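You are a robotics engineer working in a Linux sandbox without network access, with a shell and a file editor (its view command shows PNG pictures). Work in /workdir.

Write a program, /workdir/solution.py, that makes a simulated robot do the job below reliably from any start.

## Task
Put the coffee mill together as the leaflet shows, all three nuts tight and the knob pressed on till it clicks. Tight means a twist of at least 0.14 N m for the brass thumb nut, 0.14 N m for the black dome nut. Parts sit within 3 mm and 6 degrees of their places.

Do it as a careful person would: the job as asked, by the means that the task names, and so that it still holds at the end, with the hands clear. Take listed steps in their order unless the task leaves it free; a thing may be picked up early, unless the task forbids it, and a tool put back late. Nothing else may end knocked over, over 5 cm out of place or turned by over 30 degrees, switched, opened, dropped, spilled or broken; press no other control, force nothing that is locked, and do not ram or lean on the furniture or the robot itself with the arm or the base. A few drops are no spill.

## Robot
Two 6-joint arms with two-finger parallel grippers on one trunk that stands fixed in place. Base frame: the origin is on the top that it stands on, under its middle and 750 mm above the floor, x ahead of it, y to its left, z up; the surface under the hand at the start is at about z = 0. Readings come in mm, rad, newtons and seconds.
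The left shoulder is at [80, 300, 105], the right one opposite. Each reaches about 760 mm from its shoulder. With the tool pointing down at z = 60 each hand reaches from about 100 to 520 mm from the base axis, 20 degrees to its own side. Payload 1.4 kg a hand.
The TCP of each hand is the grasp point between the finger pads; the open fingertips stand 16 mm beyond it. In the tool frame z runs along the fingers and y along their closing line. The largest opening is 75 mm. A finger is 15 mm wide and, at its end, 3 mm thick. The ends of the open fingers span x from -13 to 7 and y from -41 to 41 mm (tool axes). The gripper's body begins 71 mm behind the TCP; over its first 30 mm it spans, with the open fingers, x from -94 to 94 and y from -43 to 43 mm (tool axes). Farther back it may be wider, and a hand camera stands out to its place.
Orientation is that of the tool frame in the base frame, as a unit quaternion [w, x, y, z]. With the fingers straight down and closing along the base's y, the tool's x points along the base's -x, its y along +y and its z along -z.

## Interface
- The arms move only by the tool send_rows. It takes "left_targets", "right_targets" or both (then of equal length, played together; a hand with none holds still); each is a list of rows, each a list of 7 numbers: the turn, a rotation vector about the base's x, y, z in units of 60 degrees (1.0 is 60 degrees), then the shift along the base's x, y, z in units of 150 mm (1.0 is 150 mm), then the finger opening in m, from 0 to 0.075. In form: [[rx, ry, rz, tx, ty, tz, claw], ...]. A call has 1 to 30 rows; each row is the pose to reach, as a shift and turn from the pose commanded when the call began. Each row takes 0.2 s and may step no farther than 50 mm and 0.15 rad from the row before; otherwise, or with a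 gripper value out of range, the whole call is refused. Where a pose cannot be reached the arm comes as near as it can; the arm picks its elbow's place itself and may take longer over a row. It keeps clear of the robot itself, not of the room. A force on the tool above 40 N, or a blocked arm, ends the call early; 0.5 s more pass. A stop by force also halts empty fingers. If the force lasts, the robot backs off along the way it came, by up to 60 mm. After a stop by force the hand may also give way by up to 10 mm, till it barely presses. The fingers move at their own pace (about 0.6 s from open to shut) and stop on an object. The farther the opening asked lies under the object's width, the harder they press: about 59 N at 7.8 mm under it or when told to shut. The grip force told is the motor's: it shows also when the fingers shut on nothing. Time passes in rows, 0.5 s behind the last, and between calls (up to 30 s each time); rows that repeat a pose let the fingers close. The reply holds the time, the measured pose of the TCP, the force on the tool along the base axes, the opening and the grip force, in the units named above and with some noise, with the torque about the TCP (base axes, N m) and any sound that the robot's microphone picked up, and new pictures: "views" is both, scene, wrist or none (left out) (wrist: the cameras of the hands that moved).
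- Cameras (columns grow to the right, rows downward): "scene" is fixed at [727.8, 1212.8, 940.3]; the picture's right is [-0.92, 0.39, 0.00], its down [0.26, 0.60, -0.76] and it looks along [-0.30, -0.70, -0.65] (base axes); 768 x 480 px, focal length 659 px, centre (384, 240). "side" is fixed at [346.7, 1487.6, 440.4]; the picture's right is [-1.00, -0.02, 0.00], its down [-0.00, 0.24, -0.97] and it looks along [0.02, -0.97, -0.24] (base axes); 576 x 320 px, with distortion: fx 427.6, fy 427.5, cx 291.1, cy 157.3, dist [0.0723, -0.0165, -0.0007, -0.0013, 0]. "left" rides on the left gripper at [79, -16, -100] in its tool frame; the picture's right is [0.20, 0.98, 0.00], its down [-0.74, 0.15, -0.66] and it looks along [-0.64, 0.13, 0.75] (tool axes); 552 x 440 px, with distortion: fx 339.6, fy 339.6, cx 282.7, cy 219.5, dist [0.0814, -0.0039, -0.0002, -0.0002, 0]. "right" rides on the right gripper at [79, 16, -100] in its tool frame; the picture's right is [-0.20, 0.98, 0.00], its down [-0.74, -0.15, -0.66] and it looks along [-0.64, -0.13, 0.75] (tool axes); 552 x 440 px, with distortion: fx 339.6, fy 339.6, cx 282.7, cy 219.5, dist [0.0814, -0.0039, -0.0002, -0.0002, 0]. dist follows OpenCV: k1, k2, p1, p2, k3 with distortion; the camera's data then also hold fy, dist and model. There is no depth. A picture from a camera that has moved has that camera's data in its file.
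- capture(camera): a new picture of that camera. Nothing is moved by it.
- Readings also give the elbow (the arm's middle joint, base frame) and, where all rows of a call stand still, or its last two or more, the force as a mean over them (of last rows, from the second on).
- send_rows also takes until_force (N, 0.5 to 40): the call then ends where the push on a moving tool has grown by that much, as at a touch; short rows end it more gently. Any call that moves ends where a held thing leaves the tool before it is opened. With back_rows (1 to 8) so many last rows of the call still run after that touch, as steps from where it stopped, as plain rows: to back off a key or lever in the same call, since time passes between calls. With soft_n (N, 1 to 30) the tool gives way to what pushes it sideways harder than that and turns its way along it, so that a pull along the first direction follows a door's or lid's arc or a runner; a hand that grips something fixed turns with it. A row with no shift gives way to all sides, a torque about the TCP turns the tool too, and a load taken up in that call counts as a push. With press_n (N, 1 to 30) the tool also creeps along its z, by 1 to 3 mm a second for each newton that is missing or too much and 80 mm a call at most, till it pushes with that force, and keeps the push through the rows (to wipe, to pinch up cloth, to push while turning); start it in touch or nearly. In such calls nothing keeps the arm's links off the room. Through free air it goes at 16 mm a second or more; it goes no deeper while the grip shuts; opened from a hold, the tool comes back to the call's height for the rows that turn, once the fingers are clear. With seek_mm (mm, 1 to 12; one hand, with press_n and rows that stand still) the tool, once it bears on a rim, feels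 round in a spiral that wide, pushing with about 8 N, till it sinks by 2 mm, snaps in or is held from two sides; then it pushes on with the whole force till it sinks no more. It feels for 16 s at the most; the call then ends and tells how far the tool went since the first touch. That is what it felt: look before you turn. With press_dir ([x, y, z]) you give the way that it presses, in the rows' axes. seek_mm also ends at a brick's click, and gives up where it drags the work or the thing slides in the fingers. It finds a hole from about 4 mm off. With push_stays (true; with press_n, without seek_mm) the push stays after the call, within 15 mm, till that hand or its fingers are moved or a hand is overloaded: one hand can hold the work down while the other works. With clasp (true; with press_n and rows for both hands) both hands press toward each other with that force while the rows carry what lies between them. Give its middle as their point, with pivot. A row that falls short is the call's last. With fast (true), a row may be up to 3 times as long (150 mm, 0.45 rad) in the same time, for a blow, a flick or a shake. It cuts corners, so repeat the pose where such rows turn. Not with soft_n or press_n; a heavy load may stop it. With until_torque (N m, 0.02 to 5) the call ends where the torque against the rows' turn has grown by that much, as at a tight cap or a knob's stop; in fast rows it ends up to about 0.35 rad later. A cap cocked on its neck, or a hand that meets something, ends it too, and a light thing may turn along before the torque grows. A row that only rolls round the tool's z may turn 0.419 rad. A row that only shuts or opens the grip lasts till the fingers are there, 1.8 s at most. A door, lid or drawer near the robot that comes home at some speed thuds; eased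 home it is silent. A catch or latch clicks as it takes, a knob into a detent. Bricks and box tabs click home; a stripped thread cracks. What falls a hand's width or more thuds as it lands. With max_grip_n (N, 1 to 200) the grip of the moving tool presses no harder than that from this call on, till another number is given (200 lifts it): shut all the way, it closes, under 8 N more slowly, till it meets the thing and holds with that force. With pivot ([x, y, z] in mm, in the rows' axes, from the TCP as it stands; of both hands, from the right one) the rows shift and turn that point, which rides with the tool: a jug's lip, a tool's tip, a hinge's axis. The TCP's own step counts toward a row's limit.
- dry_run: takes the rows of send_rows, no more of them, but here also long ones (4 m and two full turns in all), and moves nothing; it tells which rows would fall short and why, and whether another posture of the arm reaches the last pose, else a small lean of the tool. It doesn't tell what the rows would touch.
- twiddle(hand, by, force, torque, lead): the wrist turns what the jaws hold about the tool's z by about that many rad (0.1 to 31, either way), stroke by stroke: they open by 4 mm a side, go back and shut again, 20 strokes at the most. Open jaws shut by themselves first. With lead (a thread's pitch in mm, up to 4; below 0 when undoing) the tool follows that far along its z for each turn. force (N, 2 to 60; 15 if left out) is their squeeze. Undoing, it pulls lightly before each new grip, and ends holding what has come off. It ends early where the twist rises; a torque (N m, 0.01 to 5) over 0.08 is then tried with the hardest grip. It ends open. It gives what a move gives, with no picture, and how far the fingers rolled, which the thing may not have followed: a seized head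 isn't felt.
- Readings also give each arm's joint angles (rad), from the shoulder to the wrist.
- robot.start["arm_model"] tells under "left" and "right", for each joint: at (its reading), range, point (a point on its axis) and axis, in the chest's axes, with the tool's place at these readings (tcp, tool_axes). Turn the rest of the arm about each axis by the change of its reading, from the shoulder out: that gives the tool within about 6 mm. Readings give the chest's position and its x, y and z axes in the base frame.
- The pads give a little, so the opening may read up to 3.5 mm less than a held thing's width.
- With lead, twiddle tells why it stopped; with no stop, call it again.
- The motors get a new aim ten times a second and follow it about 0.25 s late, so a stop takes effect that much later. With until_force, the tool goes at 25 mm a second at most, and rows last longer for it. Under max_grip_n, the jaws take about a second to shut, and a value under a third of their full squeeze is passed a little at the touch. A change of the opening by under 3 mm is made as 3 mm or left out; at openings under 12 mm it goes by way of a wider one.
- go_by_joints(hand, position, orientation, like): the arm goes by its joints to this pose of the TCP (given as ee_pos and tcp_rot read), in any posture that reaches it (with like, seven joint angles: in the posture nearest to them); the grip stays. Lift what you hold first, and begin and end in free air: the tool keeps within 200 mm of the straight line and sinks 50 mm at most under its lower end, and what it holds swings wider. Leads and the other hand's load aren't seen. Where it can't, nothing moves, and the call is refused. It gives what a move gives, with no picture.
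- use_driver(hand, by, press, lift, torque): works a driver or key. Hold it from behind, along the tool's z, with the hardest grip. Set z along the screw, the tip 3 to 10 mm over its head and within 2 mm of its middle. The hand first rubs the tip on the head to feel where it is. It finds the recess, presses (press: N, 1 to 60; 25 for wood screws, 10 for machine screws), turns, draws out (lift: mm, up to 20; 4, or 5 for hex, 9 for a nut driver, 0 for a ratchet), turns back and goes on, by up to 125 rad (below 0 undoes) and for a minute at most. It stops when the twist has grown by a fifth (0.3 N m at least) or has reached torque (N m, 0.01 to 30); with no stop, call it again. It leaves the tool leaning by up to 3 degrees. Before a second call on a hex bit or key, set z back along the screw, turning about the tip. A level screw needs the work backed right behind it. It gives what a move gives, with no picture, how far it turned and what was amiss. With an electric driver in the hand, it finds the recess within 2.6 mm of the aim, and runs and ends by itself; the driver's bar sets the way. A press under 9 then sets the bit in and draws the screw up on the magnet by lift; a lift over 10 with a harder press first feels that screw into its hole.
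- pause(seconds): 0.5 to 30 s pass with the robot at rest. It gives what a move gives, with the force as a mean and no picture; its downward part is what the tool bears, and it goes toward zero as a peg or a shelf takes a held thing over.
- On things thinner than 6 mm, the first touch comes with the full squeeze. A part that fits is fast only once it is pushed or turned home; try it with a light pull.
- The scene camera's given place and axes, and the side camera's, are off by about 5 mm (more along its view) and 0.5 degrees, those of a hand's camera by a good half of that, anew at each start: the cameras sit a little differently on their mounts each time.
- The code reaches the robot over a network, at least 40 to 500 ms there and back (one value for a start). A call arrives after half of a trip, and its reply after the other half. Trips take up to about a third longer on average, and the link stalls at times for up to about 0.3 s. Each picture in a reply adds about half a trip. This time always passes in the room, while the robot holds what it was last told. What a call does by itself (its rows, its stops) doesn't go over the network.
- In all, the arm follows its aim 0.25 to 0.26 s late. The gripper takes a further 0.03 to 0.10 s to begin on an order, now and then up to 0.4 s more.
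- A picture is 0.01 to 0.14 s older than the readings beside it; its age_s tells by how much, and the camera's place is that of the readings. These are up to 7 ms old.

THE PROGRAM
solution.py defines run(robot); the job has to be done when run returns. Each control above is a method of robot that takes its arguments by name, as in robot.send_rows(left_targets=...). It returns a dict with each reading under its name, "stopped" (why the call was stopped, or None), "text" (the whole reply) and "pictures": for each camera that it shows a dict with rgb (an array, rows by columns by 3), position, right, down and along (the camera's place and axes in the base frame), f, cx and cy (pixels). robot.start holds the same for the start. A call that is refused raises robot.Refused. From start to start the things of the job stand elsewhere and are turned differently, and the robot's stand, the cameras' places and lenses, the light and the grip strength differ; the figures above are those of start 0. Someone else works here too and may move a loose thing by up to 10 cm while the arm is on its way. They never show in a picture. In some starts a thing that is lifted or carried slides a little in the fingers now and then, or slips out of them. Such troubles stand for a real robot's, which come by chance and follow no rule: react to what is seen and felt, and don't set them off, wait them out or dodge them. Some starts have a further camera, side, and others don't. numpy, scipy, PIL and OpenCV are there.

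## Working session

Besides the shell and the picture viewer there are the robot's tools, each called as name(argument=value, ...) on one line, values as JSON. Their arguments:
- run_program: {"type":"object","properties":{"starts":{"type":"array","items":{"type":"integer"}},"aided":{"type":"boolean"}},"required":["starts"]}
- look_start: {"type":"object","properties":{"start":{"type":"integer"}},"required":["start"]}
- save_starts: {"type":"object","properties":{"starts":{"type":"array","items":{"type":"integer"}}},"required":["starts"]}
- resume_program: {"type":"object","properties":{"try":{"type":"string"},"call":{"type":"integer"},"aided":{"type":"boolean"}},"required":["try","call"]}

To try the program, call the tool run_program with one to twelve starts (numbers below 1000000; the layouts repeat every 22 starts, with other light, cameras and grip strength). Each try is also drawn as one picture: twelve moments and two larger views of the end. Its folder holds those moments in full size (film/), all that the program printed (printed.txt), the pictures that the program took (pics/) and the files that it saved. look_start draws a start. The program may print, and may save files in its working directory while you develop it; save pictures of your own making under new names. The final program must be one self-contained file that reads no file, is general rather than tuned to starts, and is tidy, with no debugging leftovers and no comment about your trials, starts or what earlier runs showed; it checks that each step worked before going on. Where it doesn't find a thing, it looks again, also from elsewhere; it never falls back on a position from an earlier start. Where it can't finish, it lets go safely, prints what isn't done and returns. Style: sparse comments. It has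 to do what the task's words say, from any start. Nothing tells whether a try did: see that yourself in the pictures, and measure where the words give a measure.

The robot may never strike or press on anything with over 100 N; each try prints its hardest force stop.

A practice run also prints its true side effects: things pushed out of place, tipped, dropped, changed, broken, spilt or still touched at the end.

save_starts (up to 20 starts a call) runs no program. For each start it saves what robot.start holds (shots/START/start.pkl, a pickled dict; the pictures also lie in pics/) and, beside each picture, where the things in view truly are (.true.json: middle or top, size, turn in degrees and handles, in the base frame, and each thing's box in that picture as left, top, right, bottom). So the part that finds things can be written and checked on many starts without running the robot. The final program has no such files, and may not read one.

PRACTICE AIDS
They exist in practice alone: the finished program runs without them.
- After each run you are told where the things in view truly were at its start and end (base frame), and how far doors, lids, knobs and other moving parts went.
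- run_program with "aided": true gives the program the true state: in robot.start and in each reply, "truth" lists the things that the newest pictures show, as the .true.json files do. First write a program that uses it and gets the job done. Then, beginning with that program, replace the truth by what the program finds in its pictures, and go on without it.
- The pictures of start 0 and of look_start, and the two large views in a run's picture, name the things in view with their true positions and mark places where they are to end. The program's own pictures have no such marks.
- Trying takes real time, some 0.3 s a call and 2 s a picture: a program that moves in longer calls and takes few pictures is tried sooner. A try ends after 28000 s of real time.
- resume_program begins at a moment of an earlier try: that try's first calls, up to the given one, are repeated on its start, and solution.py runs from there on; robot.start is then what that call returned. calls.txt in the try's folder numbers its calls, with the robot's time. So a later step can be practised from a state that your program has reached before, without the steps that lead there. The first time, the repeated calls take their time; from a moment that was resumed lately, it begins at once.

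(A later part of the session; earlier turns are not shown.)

View /workdir/view/a.png

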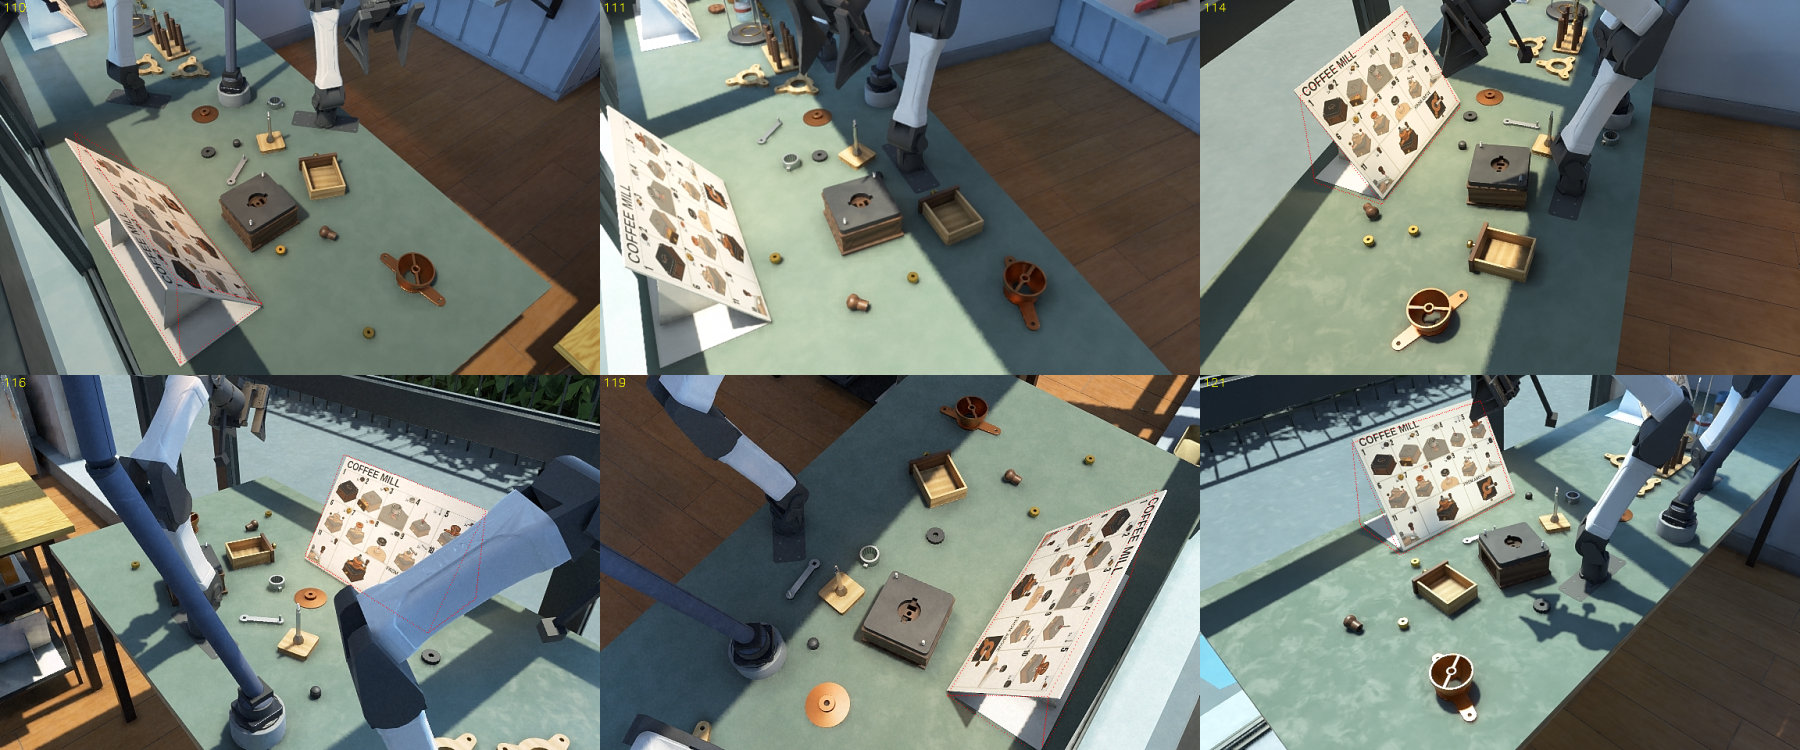

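```bash
cd /workdir && wc -l src/* dev/*.py | tail -80
```

```text
   138 src/10_geom.py
   173 src/20_solids.py
    76 src/25_parts.py
   206 src/30_vision.py
    81 src/40_belief.py
   267 src/50_arm.py
   352 src/60_world.py
   120 src/70_search.py
   455 src/75_planning.py
   202 src/80_handling.py
   355 src/90_job.py
    72 dev/F0.py
    92 dev/H.py
    11 dev/O.py
    67 dev/S.py
    19 dev/X.py
     5 dev/build.py
    13 dev/d1.py
    29 dev/d2.py
    18 dev/d3.py
    20 dev/d4.py
     4 dev/ed.py
    13 dev/f1.py
    27 dev/f2.py
    50 dev/f3.py
    28 dev/k1.py
    15 dev/k2.py
    54 dev/k3.py
     9 dev/k4.py
    22 dev/kin0.py
    26 dev/layouts.py
   129 dev/lib0.py
    10 dev/lst.py
     9 dev/m1.py
    16 dev/m10.py
    23 dev/m2.py
    20 dev/m3.py
    35 dev/m4.py
    12 dev/m5.py
    10 dev/m6.py
    27 dev/m7.py
    12 dev/m8.py
    11 dev/m9.py
    14 dev/mont.py
    40 dev/p1.py
    11 dev/t1.py
     8 dev/t2.py
    15 dev/t_ik.py
    12 dev/v1.py
    10 dev/v2.py
     7 dev/v3.py
    33 dev/x1.py
    17 dev/x10.py
    16 dev/x11.py
    11 dev/x12.py
    26 dev/x2.py
    17 dev/x3.py
    16 dev/x4.py
    33 dev/x5.py
    32 dev/x6.py
    18 dev/x7.py
    14 dev/x8.py
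     7 dev/x9.py
    12 dev/y1.py
     7 dev/y2.py
    12 dev/y3.py
    45 dev/y4.py
     5 dev/y5.py
    23 dev/y6.py
    20 dev/y7.py
    14 dev/y8.py
    18 dev/z1.py
    14 dev/z2.py
    27 dev/z3.py
  3887 total
```

```bash
cd /workdir && cat src/10_geom.py src/20_solids.py src/25_parts.py
```

```text
"""Assemble the coffee mill: find the parts by their outlines, then fit them in the leaflet's order."""
import itertools
import math

import cv2
import numpy as np
from scipy import ndimage
from scipy.spatial import ConvexHull
from scipy.spatial.distance import cdist
from scipy.spatial.transform import Rotation

# ---------------------------------------------------------------- geometry (mm, rad)

PI = math.pi
DEG = PI / 180
UP = np.array([0.0, 0.0, 1.0])


def vec(*v):
    return np.array(v, float)


def norm(v):
    return math.sqrt(np.dot(v, v))


def unit(v):
    return v / (np.linalg.norm(v, axis=-1, keepdims=True) + 1e-12)


def wrap(a, period=2 * PI):
    return (a + period / 2) % period - period / 2


def skew(v):
    return np.array([[0, -v[2], v[1]], [v[2], 0, -v[0]], [-v[1], v[0], 0.0]])


def rot(w):
    a = norm(w)
    if a < 1e-9:
        return np.eye(3) + skew(w)
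    k = skew(np.asarray(w) / a)
    return np.eye(3) + math.sin(a) * k + (1 - math.cos(a)) * k @ k


def rotvec(R):
    v = vec(R[2, 1] - R[1, 2], R[0, 2] - R[2, 0], R[1, 0] - R[0, 1]) / 2
    s, c = norm(v), (R[0, 0] + R[1, 1] + R[2, 2] - 1) / 2
    if c < -0.99:
        return Rotation.from_matrix(R[:3, :3]).as_rotvec()
    return v if s < 1e-9 else v * (math.atan2(s, c) / s)


def rx(a):
    c, s = math.cos(a), math.sin(a)
    return np.array([[1, 0, 0], [0, c, -s], [0, s, c]])


def ry(a):
    c, s = math.cos(a), math.sin(a)
    return np.array([[c, 0, s], [0, 1, 0], [-s, 0, c]])


def rz(a):
    c, s = math.cos(a), math.sin(a)
    return np.array([[c, -s, 0], [s, c, 0], [0, 0, 1]])


def pose(p=(0, 0, 0), R=None):
    T = np.eye(4)
    T[:3, 3] = p
    if R is not None:
        T[:3, :3] = R
    return T


def flat(x, y, yaw=0.0, z=0.0):
    return pose((x, y, z), rz(yaw))


def inv(T):
    return pose(-T[:3, :3].T @ T[:3, 3], T[:3, :3].T)


def apply(T, P):
    return np.asarray(P, float) @ T[:3, :3].T + T[:3, 3]


def shifted(T, d):
    return pose(T[:3, 3] + d, T[:3, :3])


def lifted(T, height):
    T = np.array(T)
    T[..., 2, 3] += height
    return T


def turned(T, w, about):
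    R = rot(w)
    return pose(about + R @ (T[:3, 3] - about), R @ T[:3, :3])


def step(T, d):
    """T moved by the twist d = (shift, turn), given in its own axes."""
    return T @ pose(d[:3], rot(d[3:]))


def twist(A, B):
    """The twist that takes pose A to pose B."""
    R = A[:3, :3].T
    return np.concatenate([R @ (B[:3, 3] - A[:3, 3]), rotvec(R @ B[:3, :3])])


def adjoint(T):
    A = np.zeros((6, 6))
    A[:3, :3] = A[3:, 3:] = T[:3, :3]
    A[:3, 3:] = skew(T[:3, 3]) @ T[:3, :3]
    return A


def yaw_of(T):
    return math.atan2(T[1, 0] - T[0, 1], T[0, 0] + T[1, 1])


def bearing(v):
    return math.atan2(v[1], v[0])


def tilt_of(T):
    return math.acos(min(1.0, max(-1.0, T[2, 2])))


def spread(mm, deg):
    return np.diag(np.concatenate([np.broadcast_to(mm, 3), np.broadcast_to(deg, 3) * DEG]) ** 2)


# ---------------------------------------------------------------- solids

def polygon_distance(poly, Q):
    d2, inside = np.full(len(Q), np.inf), np.zeros(len(Q), bool)
    for a, b in zip(poly, np.roll(poly, -1, 0)):
        e, w = b - a, Q - a
        t = np.clip(w @ e / (e @ e + 1e-12), 0, 1)
        d2 = np.minimum(d2, (w[:, 0] - t * e[0]) ** 2 + (w[:, 1] - t * e[1]) ** 2)
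        if e[1]:
            inside ^= ((a[1] > Q[:, 1]) != (b[1] > Q[:, 1])) & (w[:, 0] < w[:, 1] * e[0] / e[1])
    return np.sqrt(d2) * np.where(inside, -1, 1)


def circle(r, n=24, x=0.0, y=0.0, phase=0.0):
    a = phase + np.arange(n) * 2 * PI / n
    return np.stack([x + r * np.cos(a), y + r * np.sin(a)], 1)


def rounded(hx, hy, r, n=4):
    return np.array([(sx * (hx - r) + r * math.cos(a), sy * (hy - r) + r * math.sin(a))
                     for k, (sx, sy) in enumerate([(1, 1), (-1, 1), (-1, -1), (1, -1)])
                     for a in np.linspace(k * PI / 2, (k + 1) * PI / 2, n + 1)])


class Piece:
    """A stack of rings: a prism or a turned form, added to a solid or cut from it."""

    def __init__(self, rings, distance, cut, frame):
        self.rings, self.local_distance, self.cut = rings, distance, cut
        self.frame = np.eye(4) if frame is None else frame

    def distance(self, P):
        return self.local_distance(apply(inv(self.frame), P))

    def edges(self):
        """Rows of: start, end and the normals of the two faces that meet there."""
        A = self.rings
        B = np.roll(A, -1, 1)
        N = unit(np.cross(B[:-1] - A[1:], B[1:] - A[:-1]))
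        cap = np.broadcast_to(UP, (1,) + N.shape[1:])
        around = np.stack([A, B, np.concatenate([-cap, N]), np.concatenate([N, cap])], 2)
        along = np.stack([A[:-1], A[1:], np.roll(N, 1, 1), N], 2)
        E = np.concatenate([around.reshape(-1, 4, 3), along.reshape(-1, 4, 3)]) @ self.frame[:3, :3].T
        E[:, :2] += self.frame[:3, 3]
        return E


def prism(poly, z0, z1, cut=False, frame=None):
    poly = np.asarray(poly, float)

    def distance(P):
        a, b = polygon_distance(poly, P[:, :2]), np.maximum(z0 - P[:, 2], P[:, 2] - z1)
        return np.minimum(np.maximum(a, b), 0) + np.hypot(np.maximum(a, 0), np.maximum(b, 0))
    return Piece(np.array([np.c_[poly, np.full(len(poly), z)] for z in (z0, z1)]), distance, cut, frame)


def box(x0, x1, y0, y1, z0, z1, cut=False, frame=None):
    return prism([(x0, y0), (x1, y0), (x1, y1), (x0, y1)], z0, z1, cut, frame)


def lathe(profile, cut=False, frame=None, n=40):
    profile = np.asarray(profile, float)
    section = np.vstack([profile, profile[::-1] * [-1, 1]])
    rings = np.array([np.c_[circle(r, n), np.full(n, z)] for r, z in profile])
    return Piece(rings, lambda P: polygon_distance(section, np.c_[np.hypot(P[:, 0], P[:, 1]), P[:, 2]]), cut, frame)


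def loft(sections, cut=False, frame=None):
    """Rectangles (x0, x1, y0, y1, z), joined in the order of their z."""
    rings = np.array([[(x0, y0, z), (x1, y0, z), (x1, y1, z), (x0, y1, z)] for x0, x1, y0, y1, z in sections], float)
    x0, x1, y0, y1, z = np.array(sections, float).T
    front, side = (np.vstack([np.c_[b, z], np.c_[a, z][::-1]]) for a, b in ((x0, x1), (y0, y1)))
    return Piece(rings, lambda P: np.maximum(polygon_distance(front, P[:, ::2]), polygon_distance(side, P[:, 1:])),
                 cut, frame)


def rod(r, z0, z1, cut=False, frame=None, n=24):
    return lathe([(r, z0), (r, z1)], cut, frame, n)


class Solid:
    """Pieces combined in order, with points along its edges and a table of distances to it."""

    def __init__(self, pieces, spacing=1.2, cell=1.0, turns=1, crisp=1.0, tilts=(0,)):
        self.pieces, self.cell, self.turns, self.crisp = pieces, cell, turns, crisp
        self.stances = [ry(tilt * DEG) for tilt in tilts]
        corners = np.vstack([apply(p.frame, p.rings.reshape(-1, 3)) for p in pieces if not p.cut])
        self.lo, self.hi = corners.min(0), corners.max(0)
        self.middle = (self.lo + self.hi) / 2
        self.radius = np.linalg.norm(corners - self.middle, axis=1).max()
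        self.hull = corners[ConvexHull(corners).vertices]
        E = np.vstack([p.edges() for p in pieces])
        length = np.linalg.norm(E[:, 1] - E[:, 0], axis=1)
        count = np.ceil(length / spacing).astype(int)
        row = np.repeat(np.arange(len(E)), count)
        t = np.concatenate([(np.arange(n) + 0.5) / n for n in count if n])
        P = E[row, 0] + (E[row, 1] - E[row, 0]) * t[:, None]
        T, N1, N2 = unit(E[row, 1] - E[row, 0]), E[row, 2], E[row, 3]
        a, b = self.facing(P, T, N1), self.facing(P, T, N2)
        keep, N1, N2 = a * b != 0, N1 * a[:, None], N2 * b[:, None]
        self.source = row[keep], t[keep]
        self.P, self.T, self.N1, self.N2 = P[keep], T[keep], N1[keep], N2[keep]
        self.length = (length / np.maximum(count, 1))[row[keep]]
        self.sharp = np.sum(self.N1 * self.N2, 1) < math.cos(38 * DEG)
        self.shell, self.table = np.vstack([self.hull, self.P[::10]]), None

    def attitudes(self, count):
        """All the ways it can lie in its first so many stances, 10 degrees apart."""
        return [rz(yaw * DEG) @ R for R in self.stances[:count]
                for yaw in range(0, 360 if abs(R[2, 2]) < 0.99 else 360 // (self.turns or 36), 10)]

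    def resting(self, x, y, R):
        """The pose in which it lies on the table with its middle over (x, y)."""
        return pose((*(vec(x, y) - R[:2] @ self.middle), -(self.hull @ R[2]).min()), R)

    def sliding(self, T, mm, deg):
        """The covariance for having slid and turned on the table."""
        A = adjoint(inv(T) @ pose(apply(T, self.middle)))
        return A @ spread((mm, mm, 0.1), (0.1, 0.1, deg)) @ A.T

    def keep_edges(self, keep):
        self.P, self.T, self.N1, self.N2, self.length, self.sharp = (
            a[keep] for a in (self.P, self.T, self.N1, self.N2, self.length, self.sharp))

    def exact(self, P):
        d = np.full(len(P), np.inf)
        for p in self.pieces:
            d = np.maximum(d, -p.distance(P)) if p.cut else np.minimum(d, p.distance(P))
        return d

    def facing(self, P, T, N):
        """+1 or -1 where a face with normal N or -N ends at the edge point, else 0."""
        S = np.cross(T, N)
        return np.sign(sum(k * (self.exact(P + 0.6 * s * S - 0.2 * k * N) < 0) for s in (1, -1) for k in (1, -1)))

    def distance(self, P):
        if self.table is None:
            self.origin = self.lo - 6
            axes = [np.arange(a, b + 6 + self.cell, self.cell) for a, b in zip(self.origin, self.hi)]
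            grid = np.stack(np.meshgrid(*axes, indexing="ij"), -1)
            self.table = self.exact(grid.reshape(-1, 3)).reshape(grid.shape[:3]).astype(np.float32)
        at = (P - self.origin) / self.cell
        near = np.clip(at, 0, np.array(self.table.shape) - 1)
        d = ndimage.map_coordinates(self.table, near.T, order=1)
        return np.where(d > 0, np.hypot(d, np.linalg.norm(at - near, axis=1) * self.cell), d)

    def hides(self, P, eye, grow=-0.3):
        """Which of the points P are hidden from the eye by this solid (all in its own axes)."""
        way = eye - P
        far = np.linalg.norm(way, axis=1)
        way = way / far[:, None]
        with np.errstate(divide="ignore", invalid="ignore"):
            a, b = (self.lo - 1 - max(grow, 0) - P) / way, (self.hi + 1 + max(grow, 0) - P) / way
        s = np.maximum(np.minimum(a, b).max(1), 0.0)
        end = np.minimum(np.maximum(a, b).min(1), far)
        hidden, live = np.zeros(len(P), bool), np.flatnonzero(s < end)
        while len(live):
            d = self.distance(P[live] + way[live] * s[live, None]) - grow
            hidden[live[d < 0]] = True
            s[live] += np.maximum(d, self.cell * 0.8)
            live = live[(d >= 0) & (s[live] < end[live])]
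        return hidden

    def outline(self, eye):
        """Indices of the edge points that show from the eye, and whether each bounds a face."""
        way = unit(eye - self.P)
        a, b = np.sum(way * self.N1, 1), np.sum(way * self.N2, 1)
        rim = (a > 0) != (b > 0)
        k = np.flatnonzero(rim | (self.sharp & (a > 0) & (b > 0)))
        k = k[~self.hides(self.P[k], eye)]
        return k, rim[k]


# ---------------------------------------------------------------- the kit, each part upright with its foot at z = 0

STUD = 51.3
STUD_TOP = 93.0
PLATE = 76.0
POCKET = 62.0
FRONT = -65.0
SILL = 9.5
EAR = 4.5
CRANK = 85.0
SPINDLE_TOP = 105.0
FORWARD = pose(R=rx(PI / 2))
DIAGONAL = flat(0, 0, PI / 4)


def kit():
    studs = [flat(s * STUD, s * STUD) for s in (1, -1)]
    body = [prism(rounded(65.1, 65.1, 8.1), POCKET, PLATE), box(-65, 65, FRONT, 65, SILL, 54.2),
            prism(rounded(68.1, 68.1, 4.7, 2), 54.2, POCKET), box(-69.9, 69.9, FRONT, 69.9, 0, SILL),
            box(-46.2, 46.2, FRONT, 46, SILL, 54.2, True), prism(circle(21.9, 16), POCKET, PLATE, True),
            box(-27.6, 27.6, -4.85, 4.85, POCKET, PLATE, True), rod(4.5, 54.2, POCKET, True),
            box(7.5, 16.8, -9.1, 9.1, 54.2, POCKET, True), box(-16.8, -7.5, -9.1, 9.1, 54.2, POCKET, True)]
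    body += [rod(2.7, PLATE, STUD_TOP, frame=at) for at in studs]
    drawer = [box(-44.45, 44.45, 0, 107.35, 0, 35.6), box(-39.6, 39.6, 0, 102.45, 4.2, 35.6, True),
              box(-51.75, 51.75, -7.9, 0, 0, 41.5),
              lathe([(4, 7.9), (4, 19.1), (8.8, 21.1), (8.8, 26.3), (5.5, 28.6)], frame=pose((0, 0, 21.3)) @ FORWARD)]
    ring = [rod(20.85, 0, 21.7, n=40), box(-26.5, 26.5, -4.1, 4.1, 0, 11.5), lathe([(13.4, 0), (16.3, 21.7)], True)]
    spindle = [rod(4, -8, 0), lathe([(12.1, 0), (12.4, 5.9), (6.5, 20.4)]), rod(4.92, 20.4, 84),
               box(-3.35, 3.35, -3.35, 3.35, 84, 92.4), rod(2.75, 92.4, SPINDLE_TOP)]
    block = [prism(rounded(35, 35, 6, 3), 0, 14)]
    ear = [(30, -14.2)] + [(72.55 + 12.1 * math.sin(a), -12.1 * math.cos(a)) for a in np.linspace(0, PI, 7)] + [(30, 14.2)]
    hopper = [rod(33.7, 0, EAR, n=20), prism(np.vstack([ear, np.negative(ear)]), 0, EAR, frame=DIAGONAL),
              lathe([(27, EAR), (27, 12.2), (40.1, 35.9), (40.1, 45.8)]), rod(22, 0, 10.3, True),
              lathe([(17.1, 10.3), (37, 35.9), (37, 45.8)], True), box(-37.8, 37.8, -2.1, 2.1, 37.7, 45.8),
              rod(9.4, 36.5, 45.8), rod(5.7, 36.5, 45.8, True)]
    hopper += [rod(3.9, 0, EAR, True, at) for at in studs]
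    nut = [rod(6.8, 0, 5), rod(10.6, 5, 14.7), rod(3.7, 0, 14.7, True)]
    lid = [lathe([(41.1, 0), (41.1, 2.7), (14.95, 5.4), (14.95, 13.6)]), rod(5.2, 0, 13.6, True)]
    wheel = [rod(19.45, 0, 9.6, n=40), rod(5.6, 0, 9.6, True)]
    crank = [rod(11.75, 0, 7.4, n=14), rod(8.9, 0, 7.4, frame=flat(CRANK, 0), n=14), box(0, CRANK, -7, 7, 0, 7.4),
             rod(2.95, 7.4, 23.2, frame=flat(CRANK, 0)), box(-4, 4, -4, 4, 0, 7.4, True)]
    dome = [lathe([(10.75, 0), (10.75, 12.3), (9, 16.4), (5.1, 19.2), (0.5, 20)])]
    knob = [lathe([(9.9, 0), (9.9, 18.4), (14.4, 26.7), (13.9, 31.5), (12.6, 34.4), (6.9, 38.4), (0.5, 40)]),
            rod(3.5, 0, 16, True)]
    easel = [prism([(0, 0), (135, 265), (193, 0)], -210, 210, frame=pose((0, -96.5, 0), np.eye(3)[[2, 0, 1]]))]
    return {"body": Solid(body, 2, 1.5), "drawer": Solid(drawer, 2, 1.5), "ring": Solid(ring, turns=2),
            "spindle": Solid(spindle, 1, 0.8, turns=4, crisp=0.8), "block": Solid(block, 2, 1.5, turns=4),
            "hopper": Solid(hopper, 1.6, 1.2, turns=2), "nut": Solid(nut, 1, 0.8, turns=0, crisp=0.8),
            "lid": Solid(lid, turns=0), "wheel": Solid(wheel, turns=0, crisp=0.7), "crank": Solid(crank),
            "dome": Solid(dome, 1, 0.8, turns=0), "knob": Solid(knob, turns=0, tilts=(80.4, 0)), "easel": Solid(easel, 6, 6)}


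# ---------------------------------------------------------------- the gripper, in tool axes

TIP = 15.0
PAD = vec(-1.5, 0, 11)
OPEN = 75.0
FINGER = [(-75, 5.6, 3.95, 23, -64), (-63.5, 5.7, 3.05, 22.9, -48.7), (-30.8, 5.8, 0.95, 7.25, -11.2),
          (-5.4, 5.9, -0.5, 2.6, 14.7)]
SLIDE = (-94, 6, -48, 48, -95, -62)


def finger(side, width=0.0):
    sections = [(x0, x1, *sorted((side * y0, side * y1)), z) for x0, x1, y0, y1, z in FINGER]
    return loft(sections, frame=pose((0, side * width / 2, 0)))


def finger_skin():
    x0, x1, y0, y1, z = np.array(FINGER).T
    points = []
    for level in (14.7, 12, 8, 4, 0, -5, -11, -18, -26, -35, -45, -55):
        a, b, c, d = (np.interp(level, z, v) for v in (x0, x1, y0, y1))
        points += [(x, y, level) for x in np.linspace(a, b, 4 if level > 5 else 6) for y in (c, d)]
    return np.array(points)
```

```bash
cd /workdir && cat src/30_vision.py src/40_belief.py
```

```text
# ---------------------------------------------------------------- pictures

class Picture:
    def __init__(self, data):
        self.rgb = np.ascontiguousarray(data["rgb"])
        self.size = self.rgb.shape[1::-1]
        self.focal = vec(data["f"], data.get("fy", data["f"]))
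        self.centre = vec(data["cx"], data["cy"])
        self.dist = np.array(data.get("dist", np.zeros(5)), float)
        u, _, v = np.linalg.svd(np.array([data["right"], data["down"], data["along"]], float).T)
        self.given = pose(data["position"], u @ v)
        self.tone = cv2.GaussianBlur(np.log(self.rgb.astype(np.float32) + 24), (0, 0), 0.6)
        self.maps = {}

    def project(self, P):
        x = P[..., :2] / np.maximum(P[..., 2:], 1.0)
        r2 = np.minimum(np.sum(x * x, -1, keepdims=True), 2.0)
        return x * (1 + r2 * (self.dist[0] + r2 * self.dist[1])) * self.focal + self.centre

    def rays(self, uv):
        x = y = (np.asarray(uv, float) - self.centre) / self.focal
        for _ in range(4):
            r2 = np.sum(x * x, -1, keepdims=True)
            x = y / (1 + r2 * (self.dist[0] + r2 * self.dist[1]))
        return unit(np.concatenate([x, np.ones_like(x[..., :1])], -1))

    def within(self, uv, margin=3):
        return np.all((uv > margin) & (uv < np.array(self.size) - 1 - margin), -1)

    def sample(self, image, uv):
        grid = uv.reshape(len(uv), -1, 2).astype(np.float32)
        out = cv2.remap(image, grid, None, cv2.INTER_LINEAR, borderMode=cv2.BORDER_REPLICATE)
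        return out.reshape(uv.shape[:-1] + image.shape[2:])

    def edge_maps(self, slack):
        """For each of 12 directions, how near each pixel is to an edge of that direction."""
        if 0 not in self.maps:
            gx, gy = (cv2.Sobel(self.tone, -1, i, 1 - i, scale=1 / 8) for i in (1, 0))
            xx, yy, xy = (cv2.GaussianBlur((a * b).mean(2), (0, 0), 0.6) for a, b in ((gx, gx), (gy, gy), (gx, gy)))
            power, angle = np.hypot(xx - yy, 2 * xy), 0.5 * np.arctan2(2 * xy, xx - yy)
            crest = np.minimum(power / (cv2.dilate(power, np.ones((3, 3))) + 1e-9), 1)
            strength = power / (power + FAINT ** 2) * crest
            self.maps[0] = [(strength * np.exp(-(wrap(angle - k * PI / 12, PI) / 0.27) ** 2)).astype(np.float32)
                            for k in range(12)]
        if slack not in self.maps:
            disc = cv2.getStructuringElement(cv2.MORPH_ELLIPSE, (2 * slack + 1,) * 2)
            near = np.array([cv2.GaussianBlur(cv2.dilate(m, disc), (0, 0), 0.4 + 0.5 * slack) for m in self.maps[0]])
            self.maps[slack] = near - 0.8 * near.mean(0)
        return self.maps[slack]


FAINT = 0.018


class Outline:
    """The visible edge points of a solid that lies at pose T in a picture's camera axes."""

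    def __init__(self, pic, solid, T, screens=(), most=500):
        k, rim = solid.outline(inv(T)[:3, 3])
        self.pic, self.P, self.T = pic, solid.P[k], solid.T[k]
        uv, _, scale = self.place(T)
        weight = solid.length[k] * scale * np.where(rim, 1.0, 0.6)
        self.whole = weight.sum()
        C = apply(T, self.P)
        keep = np.flatnonzero(pic.within(uv) & (C[:, 2] > 20) & (scale > 0.15 * pic.focal[0] / C[:, 2]))
        for other, at, grow in screens:
            back = inv(at)
            keep = keep[~other.hides(apply(back, C[keep]), back[:3, 3], grow)]
        skip = max(1, -(-len(keep) // most))
        keep = keep[::skip]
        self.index, self.P, self.T, self.weight = k[keep], self.P[keep], self.T[keep], weight[keep] * skip
        self.shown = self.weight.sum()

    def place(self, T):
        C = apply(T, self.P)
        uv = self.pic.project(C)
        along = (self.pic.project(C + 0.1 * self.T @ T[:3, :3].T) - uv) * 10
        return uv, unit(along)[:, ::-1] * [1, -1], np.linalg.norm(along, axis=1)

    def slide(self, T, reach, slack):
        """How well the outline meets edges for every shift of up to `reach` pixels."""
        uv, normal, _ = self.place(T)
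        maps = self.pic.edge_maps(slack)
        bins = np.round(np.arctan2(normal[:, 1], normal[:, 0]) * 12 / PI).astype(int) % 12
        n, (w, h) = 2 * reach + 1, self.pic.size
        score = np.zeros((n, n), np.float32)
        for (u, v), b, weight in zip(np.round(uv).astype(int) - reach, bins, self.weight):
            u0, v0, u1, v1 = max(u, 0), max(v, 0), min(u + n, w), min(v + n, h)
            if u1 > u0 and v1 > v0:
                score[v0 - v:v1 - v, u0 - u:u1 - u] += maps[b, v0:v1, u0:u1] * np.float32(weight)
        return score / max(self.shown, 1e-6)

    def edges_near(self, uv, normal, reach):
        """Offsets and strengths of the edges that cross each point's normal."""
        s = np.arange(-reach - 1, reach + 1.01, 0.5)
        side = normal[:, ::-1] * [1, -1]
        lines = [self.pic.sample(self.pic.tone, (uv + side * t)[:, None] + normal[:, None] * s[:, None])
                 for t in (-1.5, 0, 1.5)]
        line = sum(lines) / 3
        g = np.sqrt(np.mean((line[:, 2:] - line[:, :-2]) ** 2, 2))
        askew = np.sqrt(np.mean((lines[2] - lines[0]) ** 2, 2))[:, 2:-2] / 3
        a, b, c = g[:, :-2], g[:, 1:-1], g[:, 2:]
        peak = (b >= a) & (b > c)
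        offset = s[2:-2] + 0.25 * (a - c) / np.minimum(a - 2 * b + c, -1e-9) * peak
        return offset, peak * b ** 2 / (b ** 2 + FAINT ** 2) * np.exp(-(askew / (0.45 * b + 0.004)) ** 2)

    def equations(self, T, width):
        """Jacobian, offsets and weights of the points against their best edges."""
        uv, normal, _ = self.place(T)
        offset, strength = self.edges_near(uv, normal, math.ceil(2.5 * width))
        liking = strength * np.exp(-0.5 * (offset / width) ** 2)
        best = liking.argmax(1)[:, None]
        offset, liking = (np.take_along_axis(a, best, 1)[:, 0] for a in (offset, liking))
        C = apply(T, self.P)
        g = np.stack([np.sum((self.pic.project(C + 0.05 * a) - uv) * normal, 1) * 20 for a in T[:3, :3].T], 1)
        return np.hstack([g, np.cross(self.P, g)]), offset, liking


class Fit:
    """A solid's pose in camera axes, refined on the edges from a start pose under a prior."""

    def __init__(self, pic, solid, start, prior, cov, screens=(), widths=(4, 2.5, 1.5, 1.0)):
        self.solid, self.focal = solid, pic.focal[0]
        self.T, self.score, self.shown, self.part, self.info = start, 0.0, 0.0, 0.0, np.zeros((6, 6))
        stiff = np.linalg.inv(cov)
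        for n, width in enumerate(widths):
            if n % 2 == 0:
                self.outline = line = Outline(pic, solid, self.T, screens)
                if len(line.P) < 6:
                    return
            for _ in range(3):
                J, offset, liking = line.equations(self.T, width)
                w = line.weight * liking / (liking + 0.15) / (12 * (0.4 * width) ** 2)
                self.info, pull = J.T @ (J * w[:, None]), J.T @ (w * offset)
                d = np.linalg.solve(self.info + stiff, pull + stiff @ twist(self.T, prior))
                self.T, self.pull = step(self.T, d), pull - self.info @ d
        self.score = float(line.weight @ liking / line.shown)
        self.shown, self.part = line.shown, min(1.0, line.shown / line.whole)
        d = twist(prior, self.T)
        self.surprise = float(d @ stiff @ d)

    def blunted(self):
        """The fit's information and pull, allowing for the flaws of model and lens."""
        middle = apply(self.T, self.outline.P.mean(0))
        far, size = norm(middle), self.outline.P.std(0).max() * 2 + 1
        pixel, ray = far / self.focal, self.T[:3, :3].T @ unit(middle)
        flaw = 0.002 + (0.15 + 0.2 * pixel) / size
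        cov = spread(0.08 + 0.25 * pixel, flaw / DEG)
        cov[:3, :3] += np.outer(ray, ray) * (far * flaw) ** 2
        A = adjoint(pose(self.outline.P.mean(0)))
        cov = A @ cov @ A.T
        cov[5, 5] += 1e3 * (self.solid.turns == 0)
        soften = np.linalg.inv(np.eye(6) + self.info @ cov)
        info = soften @ self.info
        return (info + info.T) / 2, soften @ self.pull


def peaks(score, count, apart=3):
    top = score >= cv2.dilate(score, np.ones((2 * apart + 1,) * 2))
    v, u = np.nonzero(top)
    order = np.argsort(-score[v, u])[:count]
    return [(score[v[i], u[i]], vec(u[i], v[i]) - len(score) // 2) for i in order]




def locate(pic, solid, T, cov, screens, rng):
    """The best fit of a solid that is expected at T, with this covariance; None where it is out of sight."""
    middle = apply(T, solid.middle)
    if middle[2] < 20:
        return None
    screens = [(other, at, grow) for other, at, grow in screens if overlaps(solid, T, other, at)]
    line = Outline(pic, solid, T, screens, 200)
    if len(line.P) < 8 or line.shown < 0.12 * line.whole:
        return None
    P = line.P[::max(1, len(line.P) // 20)]
    uv = pic.project(apply(T, P))
    J = np.stack([(pic.project(apply(step(T, 1e-3 * a), P)) - uv) * 1e3 for a in np.eye(6)], 2)
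    H = J.mean(0)
    S = H @ cov @ H.T + np.eye(2)
    gain = cov @ H.T @ np.linalg.inv(S)
    rest = cov - gain @ H @ cov
    blur = math.sqrt(np.einsum("nij,jk,nik->", J, rest, J) / len(P))
    reach = min(70, math.ceil(3 * math.sqrt(np.linalg.eigvalsh(S)[1])))
    values, axes = np.linalg.eigh(rest)
    starts = []
    for k in range(min(24, 1 + int(max(blur - 2, 0) ** 2))):
        d = axes @ (np.sqrt(np.maximum(values, 0)) * rng.normal(size=6)) * (k > 0)
        line = Outline(pic, solid, step(T, d), screens, 150) if k else line
        for score, shift in peaks(line.slide(step(T, d), reach, 1 if blur < 1.5 else 2), 3):
            starts.append((score - 0.006 * shift @ np.linalg.solve(S, shift), step(T, d + gain @ shift)))
    starts.sort(key=lambda s: -s[0])
    starts = [T] + [start for score, start in starts[:4] if score > 0.7 * starts[0][0]]
    widths = (4, 2.5, 1.5, 1.0) if blur > 1.5 else (2.5, 1.5, 1.2, 1.0)
    fits = [f for f in (Fit(pic, solid, start, T, cov, screens, widths) for start in starts) if f.shown]
    return max(fits, key=lambda f: f.score - 0.004 * f.surprise, default=None)


def overlaps(solid, T, other, at):
    a, b = apply(T, solid.middle), apply(at, other.middle)
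    if norm(b) - other.radius > norm(a) + solid.radius:
        return False
    span = sum(math.asin(min(1, r / norm(c))) if r < norm(c) else PI for r, c in ((solid.radius, a), (other.radius, b)))
    return math.acos(min(1, max(-1, unit(a) @ unit(b)))) < span


# ---------------------------------------------------------------- what is believed, and how surely

NODES = 44


class Uncertain:
    """A pose together with how it depends on the errors of all nodes."""

    def __init__(self, T, J=None):
        self.T, self.J = T, np.zeros((6, 6 * NODES)) if J is None else J

    def __matmul__(self, other):
        if isinstance(other, Uncertain):
            return Uncertain(self.T @ other.T, adjoint(inv(other.T)) @ self.J + other.J)
        return Uncertain(self.T @ other, adjoint(inv(other)) @ self.J)

    def inverse(self):
        return Uncertain(inv(self.T), -adjoint(self.T) @ self.J)


class Node:
    def __init__(self, index):
        self.at, self.T, self.total = slice(6 * index, 6 * index + 6), np.eye(4), np.zeros(6)

    def value(self):
        U = Uncertain(self.T)
        U.J[:, self.at] = np.eye(6)
        return U


class Belief:
    """A Kalman filter over poses: the links of both arms, the cameras and all things."""

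    def __init__(self):
        self.nodes, self.cov = [], np.zeros((6 * NODES, 6 * NODES))

    def add(self, cov, T=None):
        node = Node(len(self.nodes))
        self.nodes.append(node)
        self.reset(node, node.T if T is None else T, cov)
        return node

    def reset(self, node, T, cov):
        self.assign(node, Uncertain(T))
        self.loosen(node, cov)

    def assign(self, node, U):
        rows = U.J @ self.cov
        node.T, self.cov[node.at], self.cov[:, node.at] = U.T, rows, rows.T
        self.cov[node.at, node.at] = rows @ U.J.T

    def loosen(self, node, cov):
        self.cov[node.at, node.at] += cov

    def fade(self, node, keep, cov):
        U = node.value()
        self.assign(node, Uncertain(step(np.eye(4), keep * twist(np.eye(4), node.T)), keep * U.J))
        self.loosen(node, (1 - keep ** 2) * cov)

    def spread(self, U):
        return U.J @ self.cov @ U.J.T

    def surprise(self, U, T, info, pull=0.0):
        S = self.spread(U)
        g = pull + info @ twist(U.T, T)
        return float(g @ np.linalg.pinv(info + info @ S @ info, 1e-12, True) @ g)

    def update(self, U, T, info, pull=0.0):
        """Take in that U was measured as T, with this information matrix."""
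        across = self.cov @ U.J.T
        gain = across @ np.linalg.inv(np.eye(6) + info @ U.J @ across)
        change = gain @ (pull + info @ twist(U.T, T))
        self.cov -= gain @ info @ across.T
        self.cov = (self.cov + self.cov.T) / 2
        for node in self.nodes:
            node.T, node.total = step(node.T, change[node.at]), node.total + change[node.at]

    def tell(self, U, T, mm, deg):
        self.update(U, T, np.diag(1 / np.diag(spread(mm, deg))))
```

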